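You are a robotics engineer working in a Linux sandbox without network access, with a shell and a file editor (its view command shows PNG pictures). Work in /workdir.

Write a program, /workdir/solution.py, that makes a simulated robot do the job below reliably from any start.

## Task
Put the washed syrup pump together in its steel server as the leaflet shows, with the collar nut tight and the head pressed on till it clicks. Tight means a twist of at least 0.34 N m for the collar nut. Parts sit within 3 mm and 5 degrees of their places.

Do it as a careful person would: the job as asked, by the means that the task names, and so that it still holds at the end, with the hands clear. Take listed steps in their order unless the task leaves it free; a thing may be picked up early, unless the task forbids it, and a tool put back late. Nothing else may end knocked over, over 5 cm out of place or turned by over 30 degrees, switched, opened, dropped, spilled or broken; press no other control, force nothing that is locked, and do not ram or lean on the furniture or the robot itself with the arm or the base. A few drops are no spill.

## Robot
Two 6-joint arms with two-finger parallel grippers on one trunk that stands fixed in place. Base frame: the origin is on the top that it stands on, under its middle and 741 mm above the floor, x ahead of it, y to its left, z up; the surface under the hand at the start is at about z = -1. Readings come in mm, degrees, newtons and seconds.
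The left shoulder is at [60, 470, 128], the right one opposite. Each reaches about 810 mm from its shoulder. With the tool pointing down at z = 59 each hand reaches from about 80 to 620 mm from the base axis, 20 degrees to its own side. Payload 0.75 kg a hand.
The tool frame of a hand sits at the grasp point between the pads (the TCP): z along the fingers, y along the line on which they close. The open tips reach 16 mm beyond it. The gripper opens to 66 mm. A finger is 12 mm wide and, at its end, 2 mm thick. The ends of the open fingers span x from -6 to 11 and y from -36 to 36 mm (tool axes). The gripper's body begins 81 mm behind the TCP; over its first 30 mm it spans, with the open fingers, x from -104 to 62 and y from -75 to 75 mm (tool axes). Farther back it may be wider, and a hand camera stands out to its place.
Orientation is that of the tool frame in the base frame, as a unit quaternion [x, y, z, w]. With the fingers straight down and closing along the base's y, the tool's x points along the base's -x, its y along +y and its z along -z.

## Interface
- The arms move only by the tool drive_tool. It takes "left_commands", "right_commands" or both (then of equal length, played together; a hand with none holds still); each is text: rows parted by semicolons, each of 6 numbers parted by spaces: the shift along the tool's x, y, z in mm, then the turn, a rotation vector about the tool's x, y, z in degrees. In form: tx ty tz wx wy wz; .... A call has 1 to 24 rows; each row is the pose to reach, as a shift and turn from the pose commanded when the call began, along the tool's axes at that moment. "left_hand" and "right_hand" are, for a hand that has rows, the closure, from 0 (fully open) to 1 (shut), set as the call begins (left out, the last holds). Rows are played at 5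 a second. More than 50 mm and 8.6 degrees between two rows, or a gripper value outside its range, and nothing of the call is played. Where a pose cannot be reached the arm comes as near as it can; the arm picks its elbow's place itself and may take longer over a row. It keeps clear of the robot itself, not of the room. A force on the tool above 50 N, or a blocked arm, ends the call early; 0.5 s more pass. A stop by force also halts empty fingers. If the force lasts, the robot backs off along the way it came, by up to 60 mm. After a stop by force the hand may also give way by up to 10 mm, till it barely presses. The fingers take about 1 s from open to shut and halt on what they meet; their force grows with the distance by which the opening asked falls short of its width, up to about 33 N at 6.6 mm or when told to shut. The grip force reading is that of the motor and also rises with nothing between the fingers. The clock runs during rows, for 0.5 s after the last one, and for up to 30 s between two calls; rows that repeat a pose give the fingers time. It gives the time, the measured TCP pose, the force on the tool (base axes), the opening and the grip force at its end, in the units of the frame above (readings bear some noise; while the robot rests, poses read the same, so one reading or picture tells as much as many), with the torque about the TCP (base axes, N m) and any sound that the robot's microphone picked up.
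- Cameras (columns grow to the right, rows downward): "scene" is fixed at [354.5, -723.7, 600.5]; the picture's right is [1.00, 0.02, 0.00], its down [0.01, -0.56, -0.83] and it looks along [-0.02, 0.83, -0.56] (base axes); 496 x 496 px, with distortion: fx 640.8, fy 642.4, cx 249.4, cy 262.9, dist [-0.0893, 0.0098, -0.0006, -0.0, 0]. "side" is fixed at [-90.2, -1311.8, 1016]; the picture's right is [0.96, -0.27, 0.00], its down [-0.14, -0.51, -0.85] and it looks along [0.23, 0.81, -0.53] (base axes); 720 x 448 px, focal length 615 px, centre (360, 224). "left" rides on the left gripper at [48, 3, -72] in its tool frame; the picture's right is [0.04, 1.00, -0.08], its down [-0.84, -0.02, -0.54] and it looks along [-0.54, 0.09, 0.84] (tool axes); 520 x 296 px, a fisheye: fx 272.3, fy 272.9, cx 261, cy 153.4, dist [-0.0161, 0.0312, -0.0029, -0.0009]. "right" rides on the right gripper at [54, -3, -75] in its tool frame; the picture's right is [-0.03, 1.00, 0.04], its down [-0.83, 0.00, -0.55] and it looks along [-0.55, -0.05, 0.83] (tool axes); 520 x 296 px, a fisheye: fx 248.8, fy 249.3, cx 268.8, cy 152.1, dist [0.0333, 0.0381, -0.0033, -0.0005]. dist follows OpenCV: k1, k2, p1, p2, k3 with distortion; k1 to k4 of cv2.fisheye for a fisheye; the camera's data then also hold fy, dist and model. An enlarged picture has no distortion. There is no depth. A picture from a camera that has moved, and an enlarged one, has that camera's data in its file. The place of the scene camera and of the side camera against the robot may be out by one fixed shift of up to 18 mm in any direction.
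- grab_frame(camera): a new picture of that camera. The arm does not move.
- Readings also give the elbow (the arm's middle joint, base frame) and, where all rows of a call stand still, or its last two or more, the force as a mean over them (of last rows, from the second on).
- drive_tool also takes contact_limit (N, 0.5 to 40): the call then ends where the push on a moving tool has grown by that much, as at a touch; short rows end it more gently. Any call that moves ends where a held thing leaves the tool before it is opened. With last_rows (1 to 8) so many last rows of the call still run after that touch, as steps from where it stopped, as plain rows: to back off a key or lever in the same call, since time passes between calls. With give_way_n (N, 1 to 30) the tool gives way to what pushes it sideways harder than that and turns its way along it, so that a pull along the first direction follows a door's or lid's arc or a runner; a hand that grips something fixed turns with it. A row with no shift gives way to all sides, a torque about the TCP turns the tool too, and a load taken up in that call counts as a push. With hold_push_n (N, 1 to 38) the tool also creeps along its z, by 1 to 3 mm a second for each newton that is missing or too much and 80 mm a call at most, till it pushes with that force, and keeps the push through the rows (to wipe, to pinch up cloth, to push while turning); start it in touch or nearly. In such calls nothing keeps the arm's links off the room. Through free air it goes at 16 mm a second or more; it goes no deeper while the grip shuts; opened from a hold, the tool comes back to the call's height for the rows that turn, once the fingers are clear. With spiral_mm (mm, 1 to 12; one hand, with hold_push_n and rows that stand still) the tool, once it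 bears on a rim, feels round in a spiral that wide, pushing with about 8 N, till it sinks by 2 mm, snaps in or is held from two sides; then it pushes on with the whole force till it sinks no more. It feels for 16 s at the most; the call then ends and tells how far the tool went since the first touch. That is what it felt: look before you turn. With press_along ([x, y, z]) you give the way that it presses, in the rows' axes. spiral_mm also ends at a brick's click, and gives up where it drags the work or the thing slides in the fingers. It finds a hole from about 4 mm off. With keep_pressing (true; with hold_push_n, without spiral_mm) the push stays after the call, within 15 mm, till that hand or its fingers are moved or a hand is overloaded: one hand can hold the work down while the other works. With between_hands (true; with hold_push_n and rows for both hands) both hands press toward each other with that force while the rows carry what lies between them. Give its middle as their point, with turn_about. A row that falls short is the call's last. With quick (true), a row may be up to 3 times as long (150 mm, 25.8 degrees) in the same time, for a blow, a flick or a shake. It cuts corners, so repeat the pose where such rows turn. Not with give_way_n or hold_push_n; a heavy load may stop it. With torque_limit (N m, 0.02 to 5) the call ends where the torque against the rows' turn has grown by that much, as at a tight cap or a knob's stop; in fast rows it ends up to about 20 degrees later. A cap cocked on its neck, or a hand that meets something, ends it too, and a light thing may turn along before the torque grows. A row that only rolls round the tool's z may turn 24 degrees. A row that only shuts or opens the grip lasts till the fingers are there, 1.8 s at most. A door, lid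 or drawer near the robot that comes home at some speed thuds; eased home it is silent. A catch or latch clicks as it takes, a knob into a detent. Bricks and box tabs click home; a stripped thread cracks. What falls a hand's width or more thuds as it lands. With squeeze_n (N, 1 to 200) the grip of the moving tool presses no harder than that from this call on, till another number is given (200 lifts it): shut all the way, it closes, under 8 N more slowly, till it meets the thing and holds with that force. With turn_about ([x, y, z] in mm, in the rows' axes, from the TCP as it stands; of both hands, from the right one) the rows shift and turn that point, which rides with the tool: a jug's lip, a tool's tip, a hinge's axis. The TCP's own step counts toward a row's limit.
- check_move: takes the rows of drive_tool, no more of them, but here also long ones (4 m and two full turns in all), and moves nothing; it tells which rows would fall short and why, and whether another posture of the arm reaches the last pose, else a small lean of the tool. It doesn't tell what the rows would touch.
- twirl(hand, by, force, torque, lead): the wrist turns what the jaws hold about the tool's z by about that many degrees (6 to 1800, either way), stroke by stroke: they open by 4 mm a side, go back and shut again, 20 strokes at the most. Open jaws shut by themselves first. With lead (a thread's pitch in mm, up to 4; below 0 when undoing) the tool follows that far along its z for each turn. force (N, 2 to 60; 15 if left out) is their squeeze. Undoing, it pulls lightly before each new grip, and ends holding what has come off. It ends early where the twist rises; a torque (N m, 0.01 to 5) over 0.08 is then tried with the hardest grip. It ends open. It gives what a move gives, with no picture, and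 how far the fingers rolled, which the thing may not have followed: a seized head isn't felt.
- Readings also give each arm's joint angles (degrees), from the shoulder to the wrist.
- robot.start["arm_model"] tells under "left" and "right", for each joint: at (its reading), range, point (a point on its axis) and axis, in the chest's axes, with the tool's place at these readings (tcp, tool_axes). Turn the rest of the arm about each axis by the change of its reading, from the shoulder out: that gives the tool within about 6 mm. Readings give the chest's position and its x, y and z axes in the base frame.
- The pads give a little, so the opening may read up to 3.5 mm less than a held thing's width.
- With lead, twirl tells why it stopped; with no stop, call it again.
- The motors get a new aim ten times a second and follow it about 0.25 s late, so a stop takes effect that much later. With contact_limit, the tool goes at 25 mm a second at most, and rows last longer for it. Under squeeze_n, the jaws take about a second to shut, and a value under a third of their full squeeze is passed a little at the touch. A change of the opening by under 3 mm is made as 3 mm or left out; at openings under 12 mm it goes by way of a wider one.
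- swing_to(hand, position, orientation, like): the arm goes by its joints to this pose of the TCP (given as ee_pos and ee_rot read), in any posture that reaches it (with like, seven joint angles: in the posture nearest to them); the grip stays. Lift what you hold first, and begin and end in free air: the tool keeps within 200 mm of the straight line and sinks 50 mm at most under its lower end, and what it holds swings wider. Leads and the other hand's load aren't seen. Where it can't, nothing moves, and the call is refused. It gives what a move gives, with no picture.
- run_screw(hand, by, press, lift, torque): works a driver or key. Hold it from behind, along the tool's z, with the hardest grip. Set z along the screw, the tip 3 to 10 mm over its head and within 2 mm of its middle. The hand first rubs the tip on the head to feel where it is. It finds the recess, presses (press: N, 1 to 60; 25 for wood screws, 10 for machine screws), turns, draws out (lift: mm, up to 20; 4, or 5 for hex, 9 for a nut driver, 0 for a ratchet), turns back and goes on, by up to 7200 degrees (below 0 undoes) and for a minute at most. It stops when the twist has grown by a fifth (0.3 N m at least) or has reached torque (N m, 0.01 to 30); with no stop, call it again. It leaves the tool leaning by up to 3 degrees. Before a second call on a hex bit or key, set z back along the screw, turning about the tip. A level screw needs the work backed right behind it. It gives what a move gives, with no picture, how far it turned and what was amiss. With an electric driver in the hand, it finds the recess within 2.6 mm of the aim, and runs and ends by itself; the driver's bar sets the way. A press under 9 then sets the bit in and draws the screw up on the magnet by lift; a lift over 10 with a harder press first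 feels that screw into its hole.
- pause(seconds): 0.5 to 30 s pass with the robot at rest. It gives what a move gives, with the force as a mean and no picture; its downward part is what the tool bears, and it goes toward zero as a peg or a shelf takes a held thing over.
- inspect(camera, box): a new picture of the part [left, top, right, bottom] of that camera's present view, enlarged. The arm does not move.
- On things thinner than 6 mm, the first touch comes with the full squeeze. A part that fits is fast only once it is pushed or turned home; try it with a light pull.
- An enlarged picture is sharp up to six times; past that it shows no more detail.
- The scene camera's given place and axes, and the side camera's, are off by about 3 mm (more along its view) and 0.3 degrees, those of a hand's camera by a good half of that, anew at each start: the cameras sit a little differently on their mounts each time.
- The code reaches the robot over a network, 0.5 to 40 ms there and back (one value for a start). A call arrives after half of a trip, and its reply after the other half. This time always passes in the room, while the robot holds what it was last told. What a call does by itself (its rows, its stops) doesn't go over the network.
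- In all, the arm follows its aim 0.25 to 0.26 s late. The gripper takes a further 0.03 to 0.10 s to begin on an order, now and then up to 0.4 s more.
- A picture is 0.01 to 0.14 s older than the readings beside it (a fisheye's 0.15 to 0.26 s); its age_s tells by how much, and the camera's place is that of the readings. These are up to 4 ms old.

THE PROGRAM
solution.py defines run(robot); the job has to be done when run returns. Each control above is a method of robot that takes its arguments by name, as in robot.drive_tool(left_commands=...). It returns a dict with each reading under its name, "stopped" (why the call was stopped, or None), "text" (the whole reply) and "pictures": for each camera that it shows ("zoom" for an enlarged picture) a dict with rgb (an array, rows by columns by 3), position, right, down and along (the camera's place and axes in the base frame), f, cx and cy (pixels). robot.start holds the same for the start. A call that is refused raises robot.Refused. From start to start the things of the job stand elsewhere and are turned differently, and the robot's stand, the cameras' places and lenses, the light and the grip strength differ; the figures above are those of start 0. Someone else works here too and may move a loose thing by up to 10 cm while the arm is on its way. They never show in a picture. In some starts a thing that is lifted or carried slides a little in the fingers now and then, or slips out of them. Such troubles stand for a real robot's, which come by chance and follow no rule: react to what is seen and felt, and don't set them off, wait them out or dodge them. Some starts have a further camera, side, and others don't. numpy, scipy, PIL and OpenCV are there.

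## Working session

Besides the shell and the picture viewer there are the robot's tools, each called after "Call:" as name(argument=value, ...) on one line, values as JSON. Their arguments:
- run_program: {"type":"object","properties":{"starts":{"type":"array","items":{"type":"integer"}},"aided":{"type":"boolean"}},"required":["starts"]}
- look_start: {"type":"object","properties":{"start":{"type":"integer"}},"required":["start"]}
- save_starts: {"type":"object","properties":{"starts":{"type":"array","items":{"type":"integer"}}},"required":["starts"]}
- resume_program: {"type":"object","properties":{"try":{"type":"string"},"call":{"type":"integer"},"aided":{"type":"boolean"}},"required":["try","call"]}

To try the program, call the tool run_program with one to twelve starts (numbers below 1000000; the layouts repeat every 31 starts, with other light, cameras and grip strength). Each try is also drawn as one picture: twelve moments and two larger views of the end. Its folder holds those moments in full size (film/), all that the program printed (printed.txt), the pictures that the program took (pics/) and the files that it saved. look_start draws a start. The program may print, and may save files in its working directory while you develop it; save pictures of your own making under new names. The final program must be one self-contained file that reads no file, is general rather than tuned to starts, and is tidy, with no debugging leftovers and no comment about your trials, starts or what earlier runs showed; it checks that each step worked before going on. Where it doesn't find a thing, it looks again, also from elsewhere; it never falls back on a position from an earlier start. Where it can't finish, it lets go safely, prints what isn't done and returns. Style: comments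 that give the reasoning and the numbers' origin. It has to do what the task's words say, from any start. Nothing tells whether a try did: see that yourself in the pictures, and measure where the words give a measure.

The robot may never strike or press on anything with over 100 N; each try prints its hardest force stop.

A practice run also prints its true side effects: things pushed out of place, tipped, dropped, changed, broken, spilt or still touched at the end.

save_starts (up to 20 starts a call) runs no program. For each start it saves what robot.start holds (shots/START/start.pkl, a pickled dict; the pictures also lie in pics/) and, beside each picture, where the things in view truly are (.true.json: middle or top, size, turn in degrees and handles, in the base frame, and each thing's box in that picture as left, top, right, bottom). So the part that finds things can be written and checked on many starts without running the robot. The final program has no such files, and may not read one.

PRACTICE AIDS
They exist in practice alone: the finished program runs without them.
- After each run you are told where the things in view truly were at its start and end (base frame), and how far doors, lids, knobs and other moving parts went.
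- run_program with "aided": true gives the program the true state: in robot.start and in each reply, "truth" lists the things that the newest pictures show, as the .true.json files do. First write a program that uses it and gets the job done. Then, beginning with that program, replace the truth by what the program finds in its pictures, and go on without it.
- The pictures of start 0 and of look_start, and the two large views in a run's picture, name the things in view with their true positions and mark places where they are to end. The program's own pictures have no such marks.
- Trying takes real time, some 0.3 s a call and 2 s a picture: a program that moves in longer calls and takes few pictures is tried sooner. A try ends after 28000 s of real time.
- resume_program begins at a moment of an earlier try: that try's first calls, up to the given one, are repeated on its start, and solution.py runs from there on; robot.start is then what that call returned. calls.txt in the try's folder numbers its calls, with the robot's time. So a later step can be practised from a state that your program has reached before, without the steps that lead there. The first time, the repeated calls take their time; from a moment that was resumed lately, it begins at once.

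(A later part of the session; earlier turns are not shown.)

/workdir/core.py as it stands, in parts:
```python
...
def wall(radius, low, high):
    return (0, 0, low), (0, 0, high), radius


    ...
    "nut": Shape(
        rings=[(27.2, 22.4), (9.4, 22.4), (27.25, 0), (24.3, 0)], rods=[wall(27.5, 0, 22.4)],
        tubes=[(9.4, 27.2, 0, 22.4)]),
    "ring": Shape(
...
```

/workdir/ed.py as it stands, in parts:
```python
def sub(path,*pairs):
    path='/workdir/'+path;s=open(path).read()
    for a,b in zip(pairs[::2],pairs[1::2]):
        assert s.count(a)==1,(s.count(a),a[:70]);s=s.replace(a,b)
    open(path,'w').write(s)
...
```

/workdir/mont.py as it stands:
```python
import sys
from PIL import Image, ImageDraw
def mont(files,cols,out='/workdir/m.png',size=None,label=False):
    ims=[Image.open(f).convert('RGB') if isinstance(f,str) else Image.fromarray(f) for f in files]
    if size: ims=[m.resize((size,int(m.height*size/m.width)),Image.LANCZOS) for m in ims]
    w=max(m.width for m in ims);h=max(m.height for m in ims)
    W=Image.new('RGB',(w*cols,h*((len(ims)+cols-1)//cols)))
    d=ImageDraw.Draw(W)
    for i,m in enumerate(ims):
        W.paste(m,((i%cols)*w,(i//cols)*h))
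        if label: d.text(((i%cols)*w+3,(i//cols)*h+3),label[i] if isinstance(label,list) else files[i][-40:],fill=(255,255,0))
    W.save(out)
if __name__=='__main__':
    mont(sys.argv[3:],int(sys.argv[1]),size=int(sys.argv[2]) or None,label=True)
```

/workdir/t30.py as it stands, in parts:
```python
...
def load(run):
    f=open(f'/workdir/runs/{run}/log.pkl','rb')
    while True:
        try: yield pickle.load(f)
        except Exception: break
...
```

```bash
cd /workdir && sed -n 1,400p src/p7_job.py
```

```text
# ---------------------------------------------------------------------------------------------
# The job
# ---------------------------------------------------------------------------------------------

class Job:
    """Finds, takes and seats the parts one by one, and checks each before the next."""

    # Tool places (x, y, yaw, lean) of the left hand whose views cover its half of the table twice.
    LOOKOUTS = ((220, 380, -10, -6), (340, 400, -90, -15), (400, 250, -60, 20), (330, 150, -90, 8), (200, 200, 0, -6))
    ATTEMPTS = 8
    TIGHT = 0.34      # N m, as the task asks
    NUT_HOME = 19.2   # the tight nut's height on the lid
    PITCH = 2.0       # of its thread

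    def __init__(self, robot):
        self.scene = Scene(robot.start)
        self.arms = {hand: Arm(robot, self.scene, hand) for hand in HANDS}
        self.plan, self.eyes = Planner(self.scene), Eyes(robot, self.scene)
        self.arm = self.arms["left"]   # the one at work; the other is parked
        self.fastened = set()          # the nut once it is tight, the head once it has clicked

    # ----- moving -----

    def travel(self, arm, goal):
        legs = self.plan.route(arm.hand, goal)
        for leg in legs:
            if leg is legs[-1] or norm(step_between(arm.pose, leg[-1])) > 3:
                arm.follow([self.scene.joints_at(arm.hand, pose) for pose in leg], rest=3 if leg is legs[-1] else 1)

    def park(self, arm):
        side = np.sign(SHOULDER[arm.hand][1])
        pose = frame(pointing_down(side * 25, 10), SHOULDER[arm.hand] + (220, side * 100, 170))
        if norm(step_between(arm.pose, pose)) > 20:
            self.travel(arm, pose)

    @property
    def idle_arm(self):
        return next(arm for arm in self.arms.values() if arm is not self.arm)

    def use(self, hand):
        self.park(self.idle_arm if self.arm.hand == hand else self.arm)
        self.arm = self.arms[hand]
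        return self.arm

    def carried(self):
        """The part that a hand holds, or None. That hand is put to work, since the other may have been searching."""
        self.use(next(filter(self.scene.held_by, HANDS), self.arm.hand))
        return self.scene.held_by(self.arm.hand)

    def rise(self, arm, top, more=25):
        """Lift the fingertips straight up past a height, and then as much more as the reach allows."""
        clear = top + 6 - lowest_tip(arm.pose, arm.opening)
        if clear > 0:
            arm.glide(shifted(arm.pose, clear * UP), step=12)
        arm.glide(self.plan.within_reach(arm.hand, shifted(arm.pose, more * UP)), step=20)

    # ----- finding -----

    def views(self, height=335):
        """Views of the whole table: the scene camera's, and those of the empty hands."""
        yield self.eyes.view("scene")
        for hand in HANDS:
            if not self.scene.held_by(hand):
                side = np.sign(SHOULDER[hand][1])
                self.use(hand).grip(FULL_OPENING)
                for x, y, yaw, lean in self.LOOKOUTS:
                    lookout = frame(pointing_down(side * yaw, lean), (x, side * y, height))
                    if self.plan.room(hand, lookout, FULL_OPENING) > 0:
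                        with contextlib.suppress(NoWay):
                            self.travel(self.use(hand), self.plan.within_reach(hand, lookout))
                            yield self.eyes.view(hand)

    def survey(self):
        """Map the parts and all else on the table."""
        for hand in HANDS:
            self.park(self.use(hand))
        missing, views = [name for name in PARTS if name not in self.scene.parent], []
        for view in self.views():
            self.eyes.search(view, missing)
            views.append(view)
        self.plan.clutter = Relief(self.scene, views)
        if "server" in missing:
            self.need("server")

    def wider_views(self):
        """Views for finding a part again: from where the hand is, from above that, from everywhere, from close by."""
        arm, self.eyes.doubtful, visited = self.arm, [], []
        yield self.eyes.view(arm.hand)
        yield self.eyes.view("scene")
        self.rise(self.use(arm.hand), self.scene.table, max(0, 270 - arm.pose[2, 3]))
        if not self.scene.held_by(arm.hand):
            arm.grip(FULL_OPENING)
        yield self.eyes.view(arm.hand)
        self.park(arm)
        yield from self.views()
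        for _, place in sorted(self.eyes.doubtful, key=lambda pair: -pair[0]):
            if all(norm(place - other) > 40 for other in visited):
                visited.append(place)
                self.look_from(place)
                yield self.eyes.view(self.arm.hand)
        yield from self.views(height=250)

    def bears_out(self, name):
        """Keep a part on the map if it shows from close by. From afar, a drawing on the leaflet can pass for it."""
        with contextlib.suppress(NoWay):
            if self.look_from(self.eyes.skin(name).mean(axis=0)):
                if name in UPENDING:
                    self.eyes.which_way_up(self.arm.hand, name)
                if self.eyes.look(self.arm.hand, name)[name]:
                    return True
        self.scene.forget(name)
        return False

    def find(self, name):
        """Search the table for a part. Tells whether it was found."""
        if name != "server":   # the seats hang on the server, so it stays on the map till it is found anew
            self.scene.forget(name)
        for view in self.wider_views():
            if self.eyes.spot(view, name, self.plan.clutter) and (name == "server" or self.bears_out(name)):
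                self.plan.clutter.clear(self.scene)
                return True
        return False

    def need(self, name):
        if not self.find(name):
            raise GiveUp(f"the {name} cannot be found")

    def behold(self, arm, name):
        if not self.eyes.look(arm.hand, name)[name]:
            raise Lost(name)

    def check_server(self, fits):
        if not self.eyes.server_stays(fits):
            raise Lost("server")

    def look_from(self, point, overhead=False):
        """Bring a camera to where it sees a point, best that of the hand at work. Tells whether one got there."""
        for hand in sorted(HANDS, key=lambda hand: hand != self.arm.hand):
            pose = self.plan.viewpoint(hand, point, overhead)
            if pose is not None and not self.scene.held_by(hand):
                self.use(hand).grip(FULL_OPENING)
                self.travel(self.arm, pose)
                return True
        return False

    def pump_top(self):
        return self.eyes.skin(*self.scene.stack("server"))[:, 2].max()

    def overview(self):
        """Go to where the whole server shows, and fit it with all that is in it."""
        stack, top = self.scene.stack("server"), self.pump_top() - self.scene.table
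        self.look_from(self.scene.points("server", (top + SHAPES["server"].height) / 2 * UP))
        self.check_server(self.eyes.look(self.arm.hand, *(name for name in stack if name in PLAIN_PARTS)))

    # ----- taking -----

    def holds(self, arm, name):
        """The soft pads make the opening read up to 3.5 mm less than the part's width."""
        grasp, scale = grasp_of(name), self.scene.scale
        return grasp.waist * scale - 4.5 < arm.opening < grasp.width * scale + 2

    def entered(self, name):
        """Whether a part is some millimetres into its seat."""
        offset = self.scene.pose(name)[:3, 3] - self.plan.entry_place(name)
        return offset[2] < -3 and norm(offset[:2]) < 8 and (name != "lid" or tilt_of(self.scene.pose(name)) < 2.5)

    def close_on(self, name, arm, axes, at):
        """Go to a part and shut the fingers on it."""
        scene, plan, grasp = self.scene, self.plan, grasp_of(name)
        planned, pad, before = scene.pose(name)[:3, 3], (PAD_X, 0, grasp.depth), scene.snapshot()

        def goal(back=0.0):
            pose = plan.tool_on(name, axes, at)
            return shifted(pose, -back * pose[:3, 2])

        def check():
            if name == "spring":   # a far picture may have mixed up its coils
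                scene.loosen(name, [2, 2, 0, 0, 0, 2])
            if not self.eyes.look(arm.hand, name)[name] or norm(scene.pose(name)[:3, 3] - planned) > 12:
                scene.revert(before)   # or its move would count as an error of the arm
                raise Lost(name)

        arm.grip(plan.opening_for(name))
        above = goal(plan.BACK_OFF + 30)
        self.travel(arm, plan.within_reach(arm.hand, shifted(above, max(0, 135 - above[2, 3]) * UP)))
        view = self.eyes.view(arm.hand)
        self.eyes.search(view, [])
        if view.picture.holds(scene.middle_in(view.picture, name)[0], 25):
            check()
        # Someone may move it while the hand comes, so the last look is from just above it.
        for back in (plan.BACK_OFF, 23):
            arm.glide(goal(back), step=25)
            check()
        arm.glide(goal(10), step=10)
        arm.settle(goal(5), pad, np.array([1.5, 1.5, 2, 2, 2, 3]), tries=3)
        arm.settle(goal(), pad, np.array([1.0, 1.0, 1.0, 2, 2, 3]), tries=5)
        arm.grip(0, grasp.force)
        if not self.holds(arm, name):
            raise Trouble(f"the fingers missed the {name}")

    def note_hold(self, name, arm):
        pose = self.scene.pose(name)
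        held = inverse(arm.pose) @ pose
        held[1, 3] -= apply(held, pinched(name, held))[1]   # the fingers centre it
        droop = 9 * norm(pose[:2, 2])   # a part that is held level may swing down between the pads
        self.scene.put(name, arm.hand, held, [1.2, 0.3, 1.2, 1.2, 2.5 + droop, 1.5], pinched(name, held))

    def take(self, name, hand, *way):
        arm, planned = self.use(hand), self.plan.tool_on(name, *way)
        try:
            self.close_on(name, arm, *way)
        except Trouble:
            self.plan.failed.append((hand, planned))
            raise
        self.note_hold(name, arm)
        if not self.entered(name):
            arm.glide(shifted(arm.pose, 30 * UP), step=12)
        self.behold(arm, name)

    def lean_and_twist(self, name):
        return lean_and_twist(self.scene.relative(name))

    def check_grip(self, arm, name):
        self.eyes.doubt_grip(name)
        self.behold(arm, name)

    def set_down(self, name, arm):
        """Put the held part on a free spot, for the other hand or for another grip."""
        scene, stand = self.scene, self.plan.stand_for(arm.hand, name, self.scene.relative(name))
        if stand is None:
            raise Trouble(f"no place to put the {name} down")

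        def goal(height):
            return shifted(holder(scene.relative(name), stand), (scene.table + height) * UP)

        self.travel(arm, goal(25))
        self.eyes.search(self.eyes.view(arm.hand), [])
        self.check_grip(arm, name)
        arm.glide(goal(6), step=10)
        arm.settle(goal(4), scene.relative(name)[:3, 3], np.array([3, 3, 2, 1, 1, 4.0]))
        arm.press(goal(-4), 7)
        arm.relax()
        level = holder(scene.relative(name), stand) @ scene.relative(name)
        pose = nudged(level, step_between(level, scene.pose(name)) * (1, 1, 0, 0, 0, 1))
        arm.grip(self.plan.opening_for(name))
        scene.put(name, "table", pose, [2, 2, 0, 0, 0, 3])
        self.rise(arm, self.eyes.skin(name)[:, 2].max())
        self.behold(arm, name)

    def turn_over(self, name):
        """Pass an upended part from hand to hand, which brings it the right way up."""
        giver, taker = self.arm, self.idle_arm
        offer, axes = self.plan.handover(giver.hand, taker.hand, name)
        self.travel(giver, offer)
        self.check_grip(giver, name)
        self.scene.doubt_arm(giver.hand, 6)   # the arms' errors were learnt with the hands pointing down
        try:
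            self.close_on(name, taker, self.scene.pose(name)[:3, :3] @ axes, 0)
            self.note_hold(name, taker)
        finally:
            empty = taker if self.scene.held_by(giver.hand) else giver
            empty.grip(FULL_OPENING)
            empty.glide(empty.pose @ frame(position=-75 * UP), step=12)
            self.carried()
        self.check_grip(taker, name)

    def choose_ball(self):
        """The balls are alike. The one that is harder to get at waits till the table is clearer,
        but not where the server would come close if it turned along with the nut."""
        def rank(name):
            cost = self.plan.grip_cost(name)
            return cost - 10 * (cost < 10 and norm((self.scene.pose(name) - self.scene.pose("server"))[:3, 3]) < 130)

        if self.scene.parent.get("inlet ball", "table") == "table" and rank("outlet ball") < rank("inlet ball") - 0.5:
            self.scene.swap("inlet ball", "outlet ball")

    def drag_server(self):
        """If the server shuts a part in, drag it aside while it is empty. Pushed higher up, it would tip."""
        scene, shift = self.scene, self.plan.server_shift()
        if shift is None:
            return
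        _, hand, *way = self.plan.wall_grip(shift)
        arm = self.use(hand)
        self.close_on("server", arm, *way)
        start = arm.pose
        arm.glide(shifted(start, shift), step=4, free=False)
        arm.press(shifted(arm.pose, -10 * UP), 5)
        arm.relax()
        scene.nominal["server"] = shifted(scene.nominal["server"], (arm.pose - start)[:3, 3] * (1, 1, 0))
        scene.shaken(4)
        arm.grip(self.plan.opening_for("server"))
        self.rise(arm, scene.table + SHAPES["server"].height)
        self.overview()

    def make_room(self, name):
        """Free a part that is hemmed in, by putting its neighbour elsewhere."""
        if not self.bears_out(name):
            raise Lost(name)
        blocker = self.plan.blocker(name)
        way = blocker and self.plan.relay(blocker)
        if way:
            self.take(blocker, *way)
            self.set_down(blocker, self.arm)

    def fetch(self, name):
        """Get a part into a hand that can seat it."""
        if self.carried() not in (None, name):
            self.set_down(self.carried(), self.arm)
        if name in ("lid", "inlet ball") and self.scene.parent.get(name) not in HANDS:
            self.choose_ball()
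        if self.scene.stack("server") == ["server"] and not self.carried():
            self.drag_server()
        for _ in range(4):
            if name not in self.scene.parent:
                self.need(name)
            if self.scene.parent[name] == "table" and self.plan.grip_cost(name) == 10:
                self.make_room(name)
            if self.scene.parent[name] not in HANDS:
                self.take(name, *self.plan.way_for(name))
            if wrong_way_up(name, self.scene.relative(name)):
                self.turn_over(name)
            if self.entered(name) or self.plan.place_yaw(self.arm.hand, name, *self.lean_and_twist(name))[0] < np.inf:
                return
            self.set_down(name, self.arm)
        raise Trouble(f"no grip on the {name} suits its seat")

    # ----- seating -----

    def aim(self, name, place, yaw):
        """The tool's pose at which the held part is upright at the place; lid and spout square to the server."""
        square = wrap(heading(self.scene.pose("server")[:, 0]) - self.lean_and_twist(name)[1] - yaw, 90)
        return holder(self.scene.relative(name), frame(rot_z(yaw + square * (name in SQUARED)), place))

    def check_mouth(self, arm, name):
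        """See the held part and the mouth in one picture, so that the arm's error drops out.

        The lid hides its mouth; there the other parts on the table serve as landmarks.
        """
        mouth = SEATS[name].mouth
        if name == "lid":
            fits = self.eyes.see_all(self.eyes.view(arm.hand).picture, [name])
        else:
            skin = shape_of(mouth).skin
            top = self.scene.points(mouth, skin[skin[:, 2] > skin[:, 2].max() - 25])
            fits = self.eyes.look(arm.hand, name, mouth, points=np.vstack([self.eyes.skin(name), top]), margin=14)
            self.check_server(fits)
        if not fits[name]:
            raise Lost(name)

    def bring(self, name, arm):
        """Carry the held part over its seat, by way of a place nearby from which the mouth shows well."""
        plan, seat, hand = self.plan, SEATS[name], arm.hand
        yaw = plan.place_yaw(hand, name, *self.lean_and_twist(name))[1]

        def above(height):
            return self.aim(name, plan.entry_place(name, height + seat.lip), yaw)

        poses = [plan.within_reach(hand, shifted(above(22), rot_z(yaw) @ (ahead, aside, 0)))
                 for ahead in (-70, -40, -15, 12, 35) for aside in (0, -20, 20, -45, 45, -75, 75, -105, 105)]
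        seen = np.array([self.eyes.top_seen(hand, pose, seat.mouth) for pose in poses])
        costs = [plan.carry_cost(hand, pose) + norm(step_between(above(22), pose)) / 45 for pose in poses]
        self.travel(arm, poses[np.argmin(costs - 6 * seen / max(seen.max(), 1))])
        self.scene.shaken()
        self.check_grip(arm, name)
        self.eyes.see_all(self.eyes.view(hand).picture, [seat.mouth])
        if name == "lid":
            self.behold(arm, "server")
        else:
            self.check_mouth(arm, name)
        if norm(step_between(arm.pose, above(22))) > 45:
            arm.glide(above(22), step=15)
        arm.glide(above(12), step=15)
        if seat.lip:
            self.check_mouth(arm, name)
        return yaw

    def enter(self, name, arm):
        """Line the held part up and lower it into its seat. If it lands on the rim, try beside."""
        plan, seat, yaw = self.plan, SEATS[name], self.bring(name, arm)
        slack = seat.slack * np.array([1, 1, 3, 2, 2, 2 if name in SQUARED else 10])
        lowest = (plan.release_place(name) - plan.entry_place(name))[2]
        beside = 2.4 if name == "lid" else 1.3   # the lid is lined up without its mouth in sight
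        asides, nudge = [np.zeros(3), *circle(beside, 0, 6)], np.zeros(3)
        while asides:
            aside = asides.pop(0)

            def goal(height):
                return self.aim(name, plan.entry_place(name, max(height, lowest)) + aside, yaw)

            arm.glide(goal(5), step=10)
            for looks in range(4):
                self.eyes.doubt_grip(name, 0.2)
                self.check_mouth(arm, name)
                lip = apply(self.scene.relative(name), seat.lip * UP)
                miss = arm.miss(goal(3), lip)
                if norm(miss) > 12:
                    raise Trouble(f"the {name} has shifted")
                if looks and norm(miss / slack) < 1.3:
```

```bash
cd /workdir && sed -n 401,770p src/p7_job.py
```

```text
                    break
                arm.settle(goal(3), lip, slack)
            if lowest > 0:
                return
            if arm.glide(goal(-4), step=4, free=False):
                raise Trouble(arm.reply["stopped"])
            if not arm.press(goal(-5), seat.force) or name == "plunger":   # its seal drags from 4.7 mm on
                self.eyes.doubt_grip(name)   # on the rim it may have tipped or slid in the fingers instead
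                self.check_mouth(arm, name)
                if self.entered(name):
                    return
            nudge += arm.reply[arm.hand + "_force"]   # the rim's chamfer pushes toward the middle
            asides.sort(key=lambda aside: -aside @ nudge)
            self.scene.shaken()
            self.eyes.doubt_grip(name)
        raise Trouble(f"the {name} does not go in")

    def left_in_seat(self, name):
        """Put a part on the map where it stays when let go: the plunger and the head stick, the others drop."""
        scene, seat = self.scene, SEATS[name]
        held = inverse(scene.pose(seat.parent)) @ scene.pose(name)
        height = held[2, 3] / scene.scale
        height = max(seat.rest, height) if name in STICKING else min(seat.rest, height + 1)
        scene.put(name, seat.parent, frame(rot_z(heading(held[:, 0])), height * UP), [0.5, 0.5, 2, 1.2, 1.2, 2])
        scene.shaken()

    def press_plunger(self, arm):
        """Its seal drags with up to 28 N all the way down; the spring then stops it short."""
        goal = self.aim("plunger", self.plan.release_place("plunger"), arm.yaw)
        arm.press(shifted(goal, 6 * UP), 36)
        arm.press(goal, np.clip(arm.push + 9, 18, 38))
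        arm.relax()
        self.eyes.doubt_grip("plunger")
        self.eyes.look(arm.hand, "plunger")

    def release_pose(self, name, arm):
        """The fingertips stay above the mouth. If they opened in the cylinder's bore, they would lift it out."""
        pose = self.aim(name, self.plan.release_place(name), arm.yaw)
        too_deep = self.plan.entry_place(name, 1.5)[2] - lowest_tip(pose, arm.opening)
        return shifted(pose, max(0, too_deep) * (name in FAINT_PARTS) * UP)

    def seat(self, name, arm):
        arm.heard.clear()
        if not self.entered(name):
            self.enter(name, arm)
        if name == "head":
            self.press_head(arm)
        elif name == "plunger":
            self.press_plunger(arm)
        elif arm.press(self.release_pose(name, arm), SEATS[name].force):
            arm.relax()
        elif name == "lid":   # it is pushed past its seat, so something has to be felt there
            raise Lost("server")
        if not self.holds(arm, name):
            raise Trouble(f"the {name} slipped out")
        self.left_in_seat(name)
        arm.grip(20 if name == "inlet ball" else self.plan.opening_for(name))   # less than the bore just below
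        if name == "nut":
            self.hand_nut_over()
            self.tighten(self.arm)
        self.rise(self.arm, self.pump_top())

    def measure(self, name):
        """Look for a part in its seat, from a better place if need be. Tells whether it shows there."""
        if name in FAINT_PARTS:
            self.look_from(self.plan.entry_place(name), overhead=True)
            self.scene.loosen(name, [1, 1, 0, 0, 0, 0])
            fits = self.eyes.look(self.arm.hand, name, SEATS[name].mouth)
            self.check_server(fits)
            return bool(fits[name])
        self.eyes.see_all(self.eyes.view(self.arm.hand).picture)
        sure = name != "nut" and self.eyes.look(self.arm.hand, name)[name].sure   # the nut may have turned the server
        if name in STICKING and not sure:
            self.scene.loosen(name, [0, 0, 15, 0, 0, 0])
        if name == "head" or not sure:   # the spout is judged against the server's sides, so they have to show
            self.overview()
        return sure or bool(self.eyes.look(self.arm.hand, name)[name])

    def check_seat(self, name):
        scene, seat, expected, hand = self.scene, SEATS[name], self.scene.relative(name), self.arm.hand
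        if not self.measure(name) and not self.find(name):
            # It was let go in its seat, so glare or a dark bore may hide it.
            print(f"The {name} shows neither in its seat nor on the table; it is taken to be in.")
            scene.put(name, seat.parent, expected, [1, 1, 1, 0, 0, 0])
        if name in STICKING and scene.parent[name] == seat.parent and self.stands_proud(name):
            self.press_on_top(name, self.use(hand))
            self.measure(name)
        if name in scene.PLAY and self.seated(name):
            scene.pin(name, self.NUT_HOME if name == "nut" else seat.rest)

    def stands_proud(self, name):
        """Whether a part in the server is not all the way down. One that is shows within 1.5 mm."""
        if name == "head":
            return name not in self.fastened or self.scene.pose(name)[2, 3] > self.plan.head_place()[2] + 2.3
        return self.scene.relative(name)[2, 3] > SEATS[name].rest + 2.3

    def seated(self, name):
        """Whether a part sits in its place. The head shows the plunger's play most, so it decides on that."""
        scene = self.scene
        if scene.parent.get(name) != SEATS[name].parent or name == "nut" and name not in self.fastened:
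            return False
        if name in FAINT_PARTS:
            return True
        pose = scene.pose(name)
        if name == "head":
            askew = wrap(heading(pose[:, 0]) - heading(scene.pose("server")[:, 0]), 90)
            true = norm((pose[:3, 3] - self.plan.head_place())[:2]) < 2 and np.hypot(tilt_of(pose), askew) < 3
        else:
            true = norm(scene.relative(name)[:2, 3]) < 3 and tilt_of(pose) < (2.5 if name == "lid" else 5)
        return true and not self.stands_proud(name) and scene.relative(name)[2, 3] > SEATS[name].rest - 12

    # ----- the nut -----

    def hand_nut_over(self):
        """Leave the nut to the other hand if that can turn it with much less lean."""
        cost = self.plan.stroke(self.arm.hand)[0]
        better = [hand for hand in HANDS if self.plan.stroke(hand)[0] < cost - 15]
        ways = better and [way for _, hand, *way in self.plan.grips("nut", tight=False) if hand in better]
        if ways:
            self.rise(self.arm, self.pump_top())
            self.close_on("nut", self.use(better[0]), *ways[0])

    def swing(self, arm, by, step, sink=(0, 0)):
        """Joint readings that turn the tool about the neck's axis, while it sinks from and to."""
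        axis, start = frame(position=self.scene.points("lid", 30 * UP)), arm.pose
        turns = np.linspace((0, sink[0]), (by, sink[1]), int(abs(by) / step) + 2)[1:]
        return [self.scene.joints_at(arm.hand, axis @ frame(rot_z(angle), -depth * UP) @ inverse(axis) @ start)
                for angle, depth in turns]

    def swing_open(self, arm, stroke, angle):
        """Let the nut go and swing to this angle from the stroke's middle. That way is clear only at its lean."""
        lean, middle, half = stroke
        arm.relax()
        arm.grip(FULL_OPENING)
        if abs(arm.lean - lean) > 4:
            yaw = middle + np.clip(wrap(arm.yaw - middle), -half, half)
            arm.glide(self.plan.tool_on("nut", pointing_down(yaw, lean)))
        arm.follow(self.swing(arm, np.clip(angle, -half, half) - wrap(arm.yaw - middle), 8))

    def regrip_nut(self, arm, stroke, angle):
        lean, middle, _ = stroke
        self.swing_open(arm, stroke, angle)
        self.scene.shaken()
        self.scene.loosen("nut", [0.1, 0.1, 1, 0.2, 0.2, 0])
        self.check_server(self.eyes.look(arm.hand, "nut", margin=40))
        arm.settle(self.plan.tool_on("nut", pointing_down(middle + angle, lean)),
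                   (PAD_X, 0, GRASPS["nut"].depth), np.array([0.8, 0.8, 1.5, 1, 1, 5]))
        arm.grip(0)

    def nut_nearly_home(self):
        return self.scene.relative("nut")[2, 3] < self.NUT_HOME + 2.8

    def run_down(self, arm, by, easy):
        """Turn the nut on by one stroke. Tells whether the twist rose over those read while it ran easily.

        On a slippery table the server turns along at little more than 0.1 N m, so near the
        thread's end the hand bears down a little and feels more often.
        """
        dip, rows = (3, 3) if self.nut_nearly_home() else (0, 8)
        path = self.swing(arm, -by, 4, (dip, dip + 0.3 + self.PITCH * by / 360))
        for first in range(0, len(path), rows):
            stopped = arm.follow(path[first:first + rows], free=False, rest=2, torque_limit=0.3)
            if stopped or arm.twist > np.median(easy) + 0.09:
                self.scene.loosen("server", [1, 1, 0, 0, 0, 10])
                return True
            easy.append(arm.twist)
        return False

    def approach_lid(self, arm):
        """Go to where the way to the lid's corner begins, and tell that way. A look may show the server turned."""
        for _ in range(2):
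            if way := self.plan.steadying(arm.hand):
                arm.grip(0)
                self.travel(arm, way[0])
                self.eyes.see_all(self.eyes.view(arm.hand).picture, ["server"])
        return way

    @contextlib.contextmanager
    def steadied(self):
        """While this lasts, the idle hand holds the lid down if it can, so that the server does not turn along."""
        arm, way = self.idle_arm, None
        with self.plan.minding(TurningHand(self.arm.pose)):
            try:
                with contextlib.suppress(NoWay):
                    way = self.approach_lid(arm)
                if way:
                    arm.glide(way[-3], step=25)
                    self.eyes.see_all(self.eyes.view(arm.hand).picture)
                    arm.glide(way[-2], step=12)
                    arm.glide(shifted(way[-1], 3 * UP), step=6, free=False)
                    arm.press(shifted(way[-1], -6 * UP), 13)
                yield
            finally:
                if way:
                    arm.relax()
                    arm.glide(shifted(arm.pose, 15 * UP), step=8, free=False)
                    arm.glide(way[0], step=20)
                self.park(arm)

    def twisting_angle(self, stroke):
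        """From where in the stroke to twist the nut home, so that the idle hand has room."""
        lean, middle, half = stroke
        for angle in np.clip((20, -10, 50), 20 - half, half):
            with self.plan.minding(TurningHand(self.plan.tool_on("nut", pointing_down(middle + angle, lean)))):
                if self.plan.steadying(self.idle_arm.hand):
                    break
        return angle

    def twist_home(self, arm, wanted):
        """Wind up the soft wrist step by step, up to that twist. Tells the mean of the last three readings.

        Pressing down keeps the server from turning along, so the push grows from step to step.
        """
        top, twists = arm.pose[2, 3], [0, 0, 0]
        arm.press(shifted(arm.pose, -4 * UP), 10)
        axis = arm.command @ inverse(arm.pose) @ frame(position=self.scene.points("lid", 30 * UP))
        while len(twists) < 28 and np.mean(twists[-3:]) < wanted:
            if top - arm.pose[2, 3] > 7 or len(twists) > 9 and max(twists) < 0.18:
                break   # the pads have slid down, or the nut still runs freely
            push, by = np.clip(3 * len(twists), 13, 29), -1.5 * (twists[-1] < wanted + 0.02)
            sink = np.clip((push - arm.push) / 4, -1, 2.5)
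            arm.play([axis @ frame(rot_z(by), -sink * UP) @ inverse(axis) @ arm.command] * 3)
            twists.append(arm.twist)
        arm.relax()
        self.scene.loosen("server", [1, 1, 0, 0, 0, len(twists) / 1.5])
        return np.mean(twists[-3:])

    def tighten(self, arm):
        """Run the nut down its thread of about three turns, and twist it tight.

        The reading holds the wrist's friction too, about 0.1 N m, and 0.08 more is kept as a margin.
        Where the server turns along before that, the margin comes down step by step.
        """
        came, easy, wanted, turned, twist = arm.pose, [0.1], self.TIGHT + 0.18, 0, 0
        while "nut" not in self.fastened and turned < 7 * 360:
            stroke = _, middle, half = self.plan.stroke(arm.hand)[1:]
            if not half:
                raise NoWay("no room to turn the nut")
            turned += 2 * half
            if twist < 0.25:
                self.regrip_nut(arm, stroke, half)
                if not self.run_down(arm, 2 * half, easy):
                    continue
            self.regrip_nut(arm, stroke, self.twisting_angle(stroke))
            twist = 0
            if self.nut_nearly_home():   # the joints' friction can end a stroke too
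                with self.steadied():
                    twist = self.twist_home(arm, wanted)
                    if twist >= wanted:
                        self.fastened.add("nut")
                wanted = max(wanted - 0.02 * (twist > 0.25), self.TIGHT + np.median(easy) + 0.03)
        self.swing_open(arm, stroke, wrap(yaw_of(came) - middle))
        arm.glide(frame(came[:3, :3], arm.pose[:3, 3] + 5 * UP))

    # ----- the head -----

    def clicked(self, arm):
        if any("snap" in sound or "click" in sound for sound in arm.heard):
            self.fastened.add("head")
        return "head" in self.fastened

    def press_head(self, arm):
        """Push the held head on till it clicks, then centre it, since the plunger has play."""
        goal = self.aim("head", self.plan.head_place() - 5 * UP, arm.yaw)
        if not self.clicked(arm):
            arm.press(goal, 33, lambda: self.clicked(arm))
            arm.relax()
        self.check_grip(arm, "head")
        self.eyes.see_all(self.eyes.view(arm.hand).picture)
        if self.clicked(arm):
            place = np.r_[self.plan.head_place()[:2], self.scene.pose("head")[2, 3] - 0.5]
            arm.glide(self.aim("head", place, arm.yaw), free=False)

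    def press_on_top(self, name, arm):
        """Where the pads slide before a part is home, press it with the fingertips.

        They stand 13 mm apart, so that they bear on the hollow plunger's rim.
        """
        scene, outward = self.scene, heading(self.scene.pose(name)[:3, 3] - SHOULDER[arm.hand])

        def touch(lean, above):
            axes = pointing_down(outward, lean)
            return frame(axes, scene.points(name, (shape_of(name).height + above) * UP) - axes @ (PAD_X, 0, TIP_Z))

        lean = min(self.plan.LEANS, key=lambda lean: self.plan.strain(arm.hand, [touch(lean, 25)]) + lean / 20)
        arm.grip(13)
        self.travel(arm, touch(lean, 25))
        self.behold(arm, name)
        arm.glide(touch(lean, 6), step=10)
        arm.settle(touch(lean, 4), (PAD_X, 0, TIP_Z), np.array([1, 1, 2, 3, 3, 5.0]))
        way, awaited = scene.relative(name)[2, 3] - SEATS[name].rest, name == "head" and not self.clicked(arm)
        arm.press(touch(lean, -way - 8), 36, lambda: awaited and self.clicked(arm))
        arm.relax()
        if name == "head":
            self.clicked(arm)
        scene.put(name, SEATS[name].parent, shifted(scene.relative(name), -way * UP), [0.5, 0.5, 3, 1.2, 1.2, 2])
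        scene.shaken()
        self.rise(arm, touch(lean, 0)[2, 3])
        arm.grip(FULL_OPENING)

    # ----- the whole -----

    def recover(self, trouble):
        """Get the hand clear after a trouble, and bring the map up to date."""
        scene, arm = self.scene, self.arm
        arm.relax()
        arm.play([arm.command] * 4)   # time for the fingers to shut, if the part has left them
        name = scene.held_by(arm.hand)
        if name and self.entered(name) and (name in STICKING or not self.holds(arm, name)):
            self.left_in_seat(name)   # a pull on what sticks would lift the pump out
        elif name and not self.holds(arm, name):
            scene.forget(name)
        if not scene.held_by(arm.hand):
            arm.grip(min(FULL_OPENING, arm.opening + 18 * (not isinstance(trouble, Bump))))
        self.rise(arm, scene.table, 50)
        lost = trouble.name if isinstance(trouble, Lost) else "server" if isinstance(trouble, Bump) else None
        if lost in scene.stack("server")[1:]:
            self.need("server")
            self.check_seat(lost)
        elif lost and scene.parent.get(lost) not in HANDS:
            self.need(lost)

    def install(self, name):
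        if not self.seated(name):
            self.fetch(name)
            self.seat(name, self.arm)
        self.check_seat(name)
        if not self.seated(name):
            raise Trouble(f"the {name} does not sit right")

    def persist(self, step, *arguments):
        """Do a step, and after a trouble again from where things stand then."""
        trouble = None
        for _ in range(self.ATTEMPTS):
            try:
                if trouble:
                    self.recover(trouble)
                return step(*arguments)
            except Trouble as new:
                trouble = new
        raise GiveUp(trouble)

    def leave(self):
        """Stand what is still in the hand on the table, unless it is in its seat, and park."""
        self.arm.relax()
        name, arm = self.carried(), self.arm
        if name and not self.entered(name):
            self.set_down(name, arm)
        else:
            self.scene.forget(name)
            arm.grip(min(FULL_OPENING, arm.opening + 18))
            self.rise(arm, self.scene.table, 60)
        self.park(arm)


def run(robot):
    job, todo = Job(robot), list(PARTS[1:])
    try:
        job.persist(job.survey)
        while todo:
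            job.persist(job.install, todo[0])
            todo.pop(0)
    except Exception as trouble:   # whatever ends the job, the hand still has to let go
        print(f"Not done: {', '.join(todo)} ({trouble}).")
    try:
        job.leave()
    except (Trouble, robot.Refused) as trouble:
        print(f"The hand is not parked ({trouble}).")
```

```bash
cd /workdir && cat devtail.py full.py e18.py t30.py pk.py; ls runs | tail -20; cat runs/057_start279/dev.txt | head -60
```

```text
# ---- dev only ----
import pickle, sys, time, os
sys.path.insert(0, '/workdir')
np.set_printoptions(precision=2, suppress=True, linewidth=200)
def dlog(*a):
    with open('dev.txt','a') as f: print(*a,file=f)
class Logged:
    def __init__(s, robot):
        s.robot, s.start, s.Refused, s.n = robot, robot.start, robot.Refused, 0
        s.f = open('log.pkl', 'wb'); s.last = robot.start; s.put('start', {}, robot.start)
    def put(s, name, kw, r):
        r = dict(r)
        if r.get('pictures'):
            r['pictures'] = {k: dict(p, rgb=cv2.imencode('.png', np.asarray(p['rgb']))[1]) for k, p in r['pictures'].items()}
        pickle.dump((name, kw, r), s.f); s.f.flush()
    def __getattr__(s, name):
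        def call(**kw):
            s.n += 1
            try: r = getattr(s.robot, name)(**kw)
            except s.Refused as e:
                s.put(name, kw, {'refused': str(e)}); raise
            s.put(name, kw, r); s.last = r
            if r.get('heard') or r.get('stopped'): dlog(f'#{s.n} heard',r.get('heard'),'stopped',(r.get('stopped') or '')[:110])
            return r
        return call
NAME={'syrup server':'server','server lid':'lid','pump cylinder':'cylinder','pump spring':'spring','pump plunger':'plunger','collar nut':'nut','portion ring':'ring','pump head':'head'}
def tr(robot,name):
    k={v:k for k,v in NAME.items()}.get(name,'valve ball')
    return [(t['centre'],t['yaw'],t['tilt'],t['foot_top_z']) for t in robot.last.get('truth',[]) if t['name']==k]
def terr(robot,name,pose):
    return min([norm((np.array(c)+(rot_z(y)@[0,24,0] if name=='head' else 0)-pose[:3,3])[:2]) for c,y,_,_ in tr(robot,name)],default=999)
def overlay(scene,picture,r,n):
    im=picture.rgb.copy()
    for k in r:
        o,P,N,c=scene.samples(picture,k,scene.state if r[k] or r[k].state is None else r[k].state)
        if not len(P): continue
        u=picture.project(P);d,f=picture.nearest_edge(u,N,2.0)
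        for a,ok in zip(u,f&(abs(d)<1.3)): cv2.circle(im,tuple(int(v) for v in np.round(a*8)),7,((0,255,0) if r[k] else (255,255,0)) if ok else (255,0,255),-1,cv2.LINE_AA,3)
    cv2.imwrite(f'v{n:04d}.jpg',im[...,::-1],[1,92])
LAST={}
_see=Scene.see
def see(self,picture,name,**k):
    f=_see(self,picture,name,**k);LAST.update(fit=f,picture=picture);return f
Scene.see=see
_see_all=Eyes.see_all
def see_all(self,picture,named=()):
    r=_see_all(self,picture,named);n=self.robot.n
    dlog(f'  #{n}',picture.camera[0],' '.join(f"{k[:3]}:{100*f.share:.0f}/{f.samples}/{f.surprise:.1f}{'' if f else '!'}" for k,f in r.items() if f.samples or k in named))
    overlay(self.scene,picture,r,n);return r
Eyes.see_all=see_all
_confirm=Eyes.confirm
def confirm(self,view,name,pose,anew):
    LAST.clear();e=terr(self.robot,name,pose@frame(position=shape_of(name).height/2*UP));r=_confirm(self,view,name,pose,anew);f=LAST.get('fit',Fit())
    sc=[a for a,p in view.cache if p is pose]
    dlog(f'  #{self.robot.n} confirm',view.picture.camera,name.replace(' ','_'),int(anew),'lying'*int(tilt_of(pose)>45),f'score {sc[0]:.2f} err {e:.0f} share {f.share:.2f} n {f.samples} sur {f.surprise:.1f}',r)
    if LAST and r: overlay(self.scene,LAST['picture'],{name:f},self.robot.n)
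    return r
Eyes.confirm=confirm
_sightings=View.best_poses
def sightings(self,name,*a):
    self.cache=_sightings(self,name,*a);return self.cache
View.best_poses=sightings
class _P(pickle.Pickler):
    def persistent_id(s,o):
        if isinstance(o,Logged): return 'robot'
        if isinstance(o,type) and globals().get(o.__name__) is o and o.__module__==Job.__module__: return o.__name__
def save(job,tag):
    """checkpoint for resume_program"""
    import gzip
    with gzip.open(f'ck_{tag}.pkl','wb',1) as f: _P(f).dump(job)
    dlog('CK',tag,'call',ROBOT[0].n)
def restore(robot,path):
    import glob,gzip
    R=robot and Logged(robot)
    class U(pickle.Unpickler):
        def persistent_load(s,k): return R if k=='robot' else globals()[k]
    job=U(gzip.open(glob.glob('/workdir/runs/'+path)[0])).load()
    if R:
        for a in job.arms.values(): a.reply=robot.start
    return job
def relief_picture(job,path='relief.png'):
    r=job.plan.clutter;im=cv2.applyColorMap(np.uint8(np.sqrt(r.heights/300)*255),cv2.COLORMAP_TURBO);im=cv2.resize(im,None,fx=2.5,fy=2.5,interpolation=0)
    for n in job.scene.parent:
        for p in (job.eyes.skin(n)-r.grid[0,0]+2.5)/2: im[int(p[0]),int(p[1])]=255
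    cv2.imwrite(path,im[::-1,::-1])
def _trace(cls,name,show=lambda s,a,r:''):
    f=getattr(cls,name)
    def g(self,*a,**k):
        t=time.process_time()
        try: r=f(self,*a,**k)
        except Trouble as e: dlog(f'#{ROBOT[0].n}',name,'raised',repr(e)[:120]);raise
        dlog(f'#{ROBOT[0].n}',name,*[x for x in a if isinstance(x,str)],show(self,a,r),f'cpu{time.process_time()-t:.0f}' if time.process_time()-t>8 else '');return r
    setattr(cls,name,g)
ROBOT=[None]
_li=Logged.__init__
def li(s,robot): _li(s,robot);ROBOT[0]=s
Logged.__init__=li
def _rel(job,n):
    p=inverse(job.scene.pose('server'))@job.scene.pose(n)
    return f"z {job.scene.relative(n)[2,3]:.1f} off {p[:2,3]} tilt {tilt_of(p):.1f} yaw {wrap(heading(p[:,0]),90):.1f}"
def _off(job,n):
    d=job.scene.points(n,SEATS[n].lip*UP)-job.plan.entry_place(n,SEATS[n].lip)
    return rot_z(job.arm.yaw).T@d
_trace(Planner,'server_shift',lambda s,a,r:r)
def _way(r): return r and (r[0],round(yaw_of(r[1])),round(180-tilt_of(r[1])),round(r[2][2]))
for _n in('direct','relay'): _trace(Planner,_n,lambda s,a,r:_way(r))
_trace(Planner,'steadying',lambda s,a,r:r and (r[-1][:3,3].round(),round(yaw_of(r[-1])),round(180-tilt_of(r[-1])),s.scene.joints_at(a[0],r[-1]).round()))
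_trace(Planner,'stroke',lambda s,a,r:np.round(r))
_trace(Planner,'stand_for',lambda s,a,r:None if r is None else (r[:3,3].round(),round(yaw_of(r)),round(tilt_of(r))))
_trace(Arm,'press',lambda s,a,r:f"firm {r} miss {s.miss(a[0],(0,0,0))} F {s.reply[s.hand+'_force']}")
_trace(Job,'take',lambda s,a,r:f"open {s.arm.opening} lean/twist {np.round(s.lean_and_twist(a[0]),1)} mid {apply(s.scene.relative(a[0]),grasp_of(a[0]).height*s.scene.scale*UP)}")
_trace(Job,'check_mouth',lambda s,a,r:f"off {_off(s,a[1])} tilt {tilt_of(s.scene.pose(a[1])):.1f} lean {s.lean_and_twist(a[1])[0]:.1f} mid {apply(s.scene.relative(a[1]),grasp_of(a[1]).height*s.scene.scale*UP)}")
_trace(Job,'regrip_nut',lambda s,a,r:_rel(s,'nut')+f" server {heading(s.scene.pose('server')[:,0]):.1f} open {s.arm.opening}")
_trace(Job,'check_seat',lambda s,a,r:_rel(s,a[0])+f" seated {s.seated(a[0])} TRUE {tr(ROBOT[0],a[0])}")
_trace(Job,'twist_home',lambda s,a,r:f"M {r:.2f}")
_trace(Planner,'handover',lambda s,a,r:(s.scene.joints_at(a[0],r[0]).round(),r[0][:3,3],round(yaw_of(r[1])),round(180-tilt_of(r[1]))))
_trace(Job,'turn_over',lambda s,a,r:f"open {s.arm.opening} lean/twist {np.round(s.lean_and_twist(a[0]),1)} mid {apply(s.scene.relative(a[0]),grasp_of(a[0]).height*s.scene.scale*UP)}")
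_trace(Job,'bears_out',lambda s,a,r:r and (s.scene.pose(a[0])[:3,3],round(tilt_of(s.scene.pose(a[0])))))
for _n in('make_room','drag_server','set_down','find','enter','press_on_top','fetch','seat','overview'): _trace(Job,_n,lambda s,a,r:'' if r is None else r)
_trace(Job,'measure',lambda s,a,r:f'{r} '+_rel(s,a[0]))
_recover=Job.recover
def recover(self,trouble):
    name=self.scene.held_by(self.arm.hand)
    print(f'#{ROBOT[0].n}',name,'TROUBLE',str(trouble)[:90]);dlog('TROUBLE',name,trouble);_recover(self,trouble)
Job.recover=recover
_persist=Job.persist
def persist(self,step,name=None):
    if name is None: return _persist(self,step)
    save(self,name.replace(' ',''))
    if name=='lid': relief_picture(self);print('missing',[n for n in PARTS if n not in self.scene.parent]) if len(self.scene.parent)<10 else 0
    _persist(self,step,name)
    if name=='head': print('DONE calls',ROBOT[0].n,'cpu',round(time.process_time()),_rel(self,'head'))
Job.persist=persist
def go_on(robot,path,name,last='head'):
    job=restore(robot,f"{path}/ck_{name.replace(' ','')}.pkl")
    for n in PARTS[PARTS.index(name):PARTS.index(last)+1]: job.persist(job.install,n)
    job.leave()
_run=run
def run(robot): _run(Logged(robot))
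Planner.place_yaw=lambda s,hand,name,lean,twist:(0 if -15<lean<25 else np.inf,0)
def run(robot):
    p=np.array(robot.start['left_ee_pos']+robot.start['right_ee_pos'])
    def d(r):
        j=restore(None,r).arm.reply
        return norm(p-np.array(j['left_ee_pos']+j['right_ee_pos']))
    ck=min(['055_start163/ck_nut1.pkl','055_start279/ck_nut0.pkl','055_start285/ck_head3.pkl'],key=d)
    job=restore(robot,ck);name=ck.split('ck_')[1][:-5]
    _persist(job,job.fetch,name);job.leave()
import sys,os,glob
os.makedirs('/tmp/mock',exist_ok=True);os.chdir('/tmp/mock')
exec(''.join(open(f).read() for f in sorted(glob.glob('/workdir/src/p*.py')))+open('/workdir/devtail.py').read())
class Z: n=0
ROBOT[0]=Z
def load(run):
    f=open(f'/workdir/runs/{run}/log.pkl','rb')
    while True:
        try: yield pickle.load(f)
        except Exception: break
def dec(p): return p if p['rgb'].ndim==3 else dict(p,rgb=cv2.imdecode(p['rgb'],cv2.IMREAD_COLOR))
def survey_views(run):
    job=restore(None,run+'/ck_lid.pkl');n=int([l for l in open(f'/workdir/runs/{run}/dev.txt') if l.startswith('CK lid')][0].split()[-1]);V=[]
    for i,(name,kw,r) in zip(range(n+1),load(run)):
        if 'left_ee_pos' in r: last=r
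        if name=='grab_frame':
            c=kw['camera'];V.append(View(job.scene,Picture(c,dec(r["pictures"][c]),joints_for(c,read_pose(last,c)) if c in HANDS else None),None,job.eyes.table_tones[c]))
    return job,V
# pk.py cols size run:call,call ...
exec(open('/workdir/t30.py').read())
from mont import mont
ims=[];lab=[]
for a in sys.argv[3:]:
    run,ns=a.split(':');ns=[int(n) for n in ns.split(',')]
    for i,(n,kw,r) in enumerate(load(run)):
        if i in ns:
            p=r['pictures'];ims.append(dec(p.get('zoom') or list(p.values())[0])['rgb']);lab.append(f'{run} {i}')
        if i>max(ns): break
mont(ims,int(sys.argv[1]),size=int(sys.argv[2]),label=lab)
049_start283
049_start285
049_start288
049_start289
049_start291
049_start292
050_start279
050_start280
050_start285
051_start285
052_start285
053_start230
054_start193
055_start163
055_start279
055_start283
055_start285
056_start285
057_start279
058_start163
#0 server_shift None 
#0 drag_server  
  #2 confirm right nut 1  score 0.57 err 5 share 0.73 n 113 sur 1.5 True
  #7 r nut:80/142/0.3
#7 bears_out nut (array([ 409.03, -234.12,   -2.71]), 0) 
#7 find nut True 
#7 direct nut ('right', 34, 0, 0) 
  #12 r nut:70/136/2.2
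  #14 r nut:73/136/0.7
  #16 r nut:74/136/0.6
  #22 r nut:69/134/0.6
#22 take nut right open 53.3 lean/twist [ -0.1 -34. ] mid [3.41 0.12 9.42] 
#22 fetch nut  cpu12
#23 direct nut ('right', -250, 5, 0) 
#23 stand_for right nut (array([136., -40.,   0.]), -250, 0) 
  #28 r nut:72/134/0.6
#33 press firm True miss [-0.14  1.64  4.01  0.51 -0.08  0.03] F [1.1, 1.6, 15.1] 
  #38 r nut:68/136/0.4
#38 set_down nut  
```

```bash
cd /workdir && cat > t73.py <<'E'
exec(open('/workdir/t30.py').read())
for i,(n,kw,r) in enumerate(load('057_start279')):
    if i<17: print(i,n,kw if n!='drive_tool' else '',list(r.get('pictures',{})), [ (t['centre'],t['tilt']) for t in r.get('truth',[]) if t['name']=='collar nut'])
E
python3 t73.py; python3 pk.py 3 400 057_start279:2,6,7,12,14,16; cp /tmp/mock/m.png m.png 2>/dev/null; ls -la m.png /tmp/mock/m.png; cat mont.py
```

```text
0 start {} ['scene'] [([406.0, -234.0, 10.0], 180)]
1 grab_frame {'camera': 'right'} ['right'] [([406.0, -234.0, 10.0], 180)]
2 inspect {'camera': 'right', 'box': [187, 0, 274, 67]} ['zoom'] [([406.0, -234.0, 10.0], 180)]
3 drive_tool  [] [([406.0, -234.0, 10.0], 180)]
4 drive_tool  [] [([406.0, -234.0, 10.0], 180)]
5 drive_tool  [] [([406.0, -234.0, 10.0], 180)]
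6 inspect {'camera': 'right', 'box': [195, 71, 335, 211]} ['zoom'] [([406.0, -234.0, 10.0], 180)]
7 inspect {'camera': 'right', 'box': [210, 86, 320, 196]} ['zoom'] [([406.0, -234.0, 10.0], 180)]
8 drive_tool  [] [([406.0, -234.0, 10.0], 180)]
9 drive_tool  [] [([406.0, -234.0, 10.0], 180)]
10 drive_tool  [] [([406.0, -234.0, 10.0], 180)]
11 grab_frame {'camera': 'right'} ['right'] [([406.0, -234.0, 10.0], 180)]
12 inspect {'camera': 'right', 'box': [210, 12, 306, 107]} ['zoom'] [([406.0, -234.0, 10.0], 180)]
13 drive_tool  [] [([406.0, -234.0, 10.0], 180)]
14 inspect {'camera': 'right', 'box': [187, 23, 323, 159]} ['zoom'] [([406.0, -234.0, 10.0], 180)]
15 drive_tool  [] [([406.0, -234.0, 10.0], 180)]
16 inspect {'camera': 'right', 'box': [175, 30, 331, 185]} ['zoom'] [([406.0, -234.0, 10.0], 180)]
-rw-r--r-- 1 agent agent 1005686 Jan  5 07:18 m.png
import sys
from PIL import Image, ImageDraw
def mont(files,cols,out='/workdir/m.png',size=None,label=False):
    ims=[Image.open(f).convert('RGB') if isinstance(f,str) else Image.fromarray(f) for f in files]
    if size: ims=[m.resize((size,int(m.height*size/m.width)),Image.LANCZOS) for m in ims]
    w=max(m.width for m in ims);h=max(m.height for m in ims)
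    W=Image.new('RGB',(w*cols,h*((len(ims)+cols-1)//cols)))
    d=ImageDraw.Draw(W)
    for i,m in enumerate(ims):
        W.paste(m,((i%cols)*w,(i//cols)*h))
        if label: d.text(((i%cols)*w+3,(i//cols)*h+3),label[i] if isinstance(label,list) else files[i][-40:],fill=(255,255,0))
    W.save(out)
if __name__=='__main__':
    mont(sys.argv[3:],int(sys.argv[1]),size=int(sys.argv[2]) or None,label=True)ls: cannot access '/tmp/mock/m.png': No such file or directory
```

View /workdir/m.png

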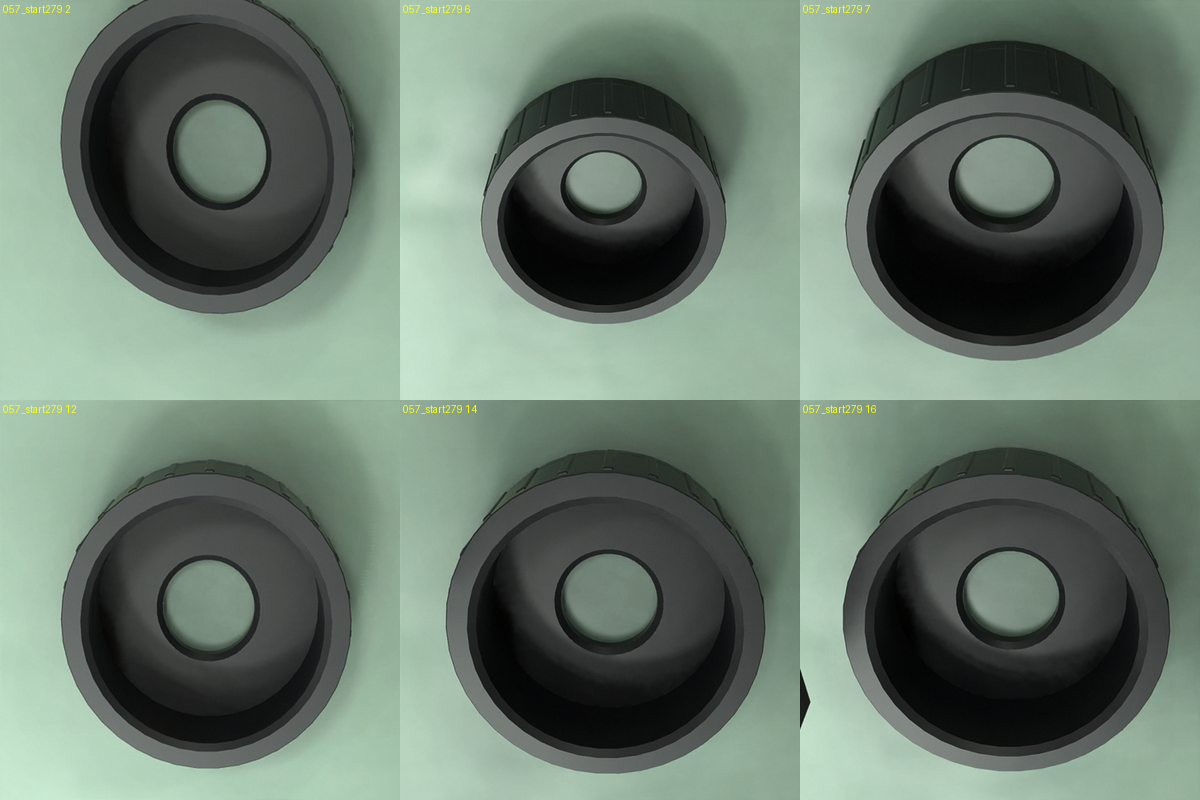

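```bash
cd /workdir && python3 - <<'E'
from ed import *
sub('src/p2_shapes.py','''(27.25, 0), (24.3, 0)], rods=[wall(27.5, 0, 22.4)],
        tubes=[(9.4, 27.2, 0, 22.4)]),''','''(27.25, 0), (23.6, 0)], rods=[wall(27.5, 0, 22.4)],
        tubes=[(22.1, 27.2, 0, 22.4), (9.4, 27.2, 19.4, 22.4)]),''')
E
python3 build.py e18.py; awk 'length>120' core.py
```

```text
(no output)
```

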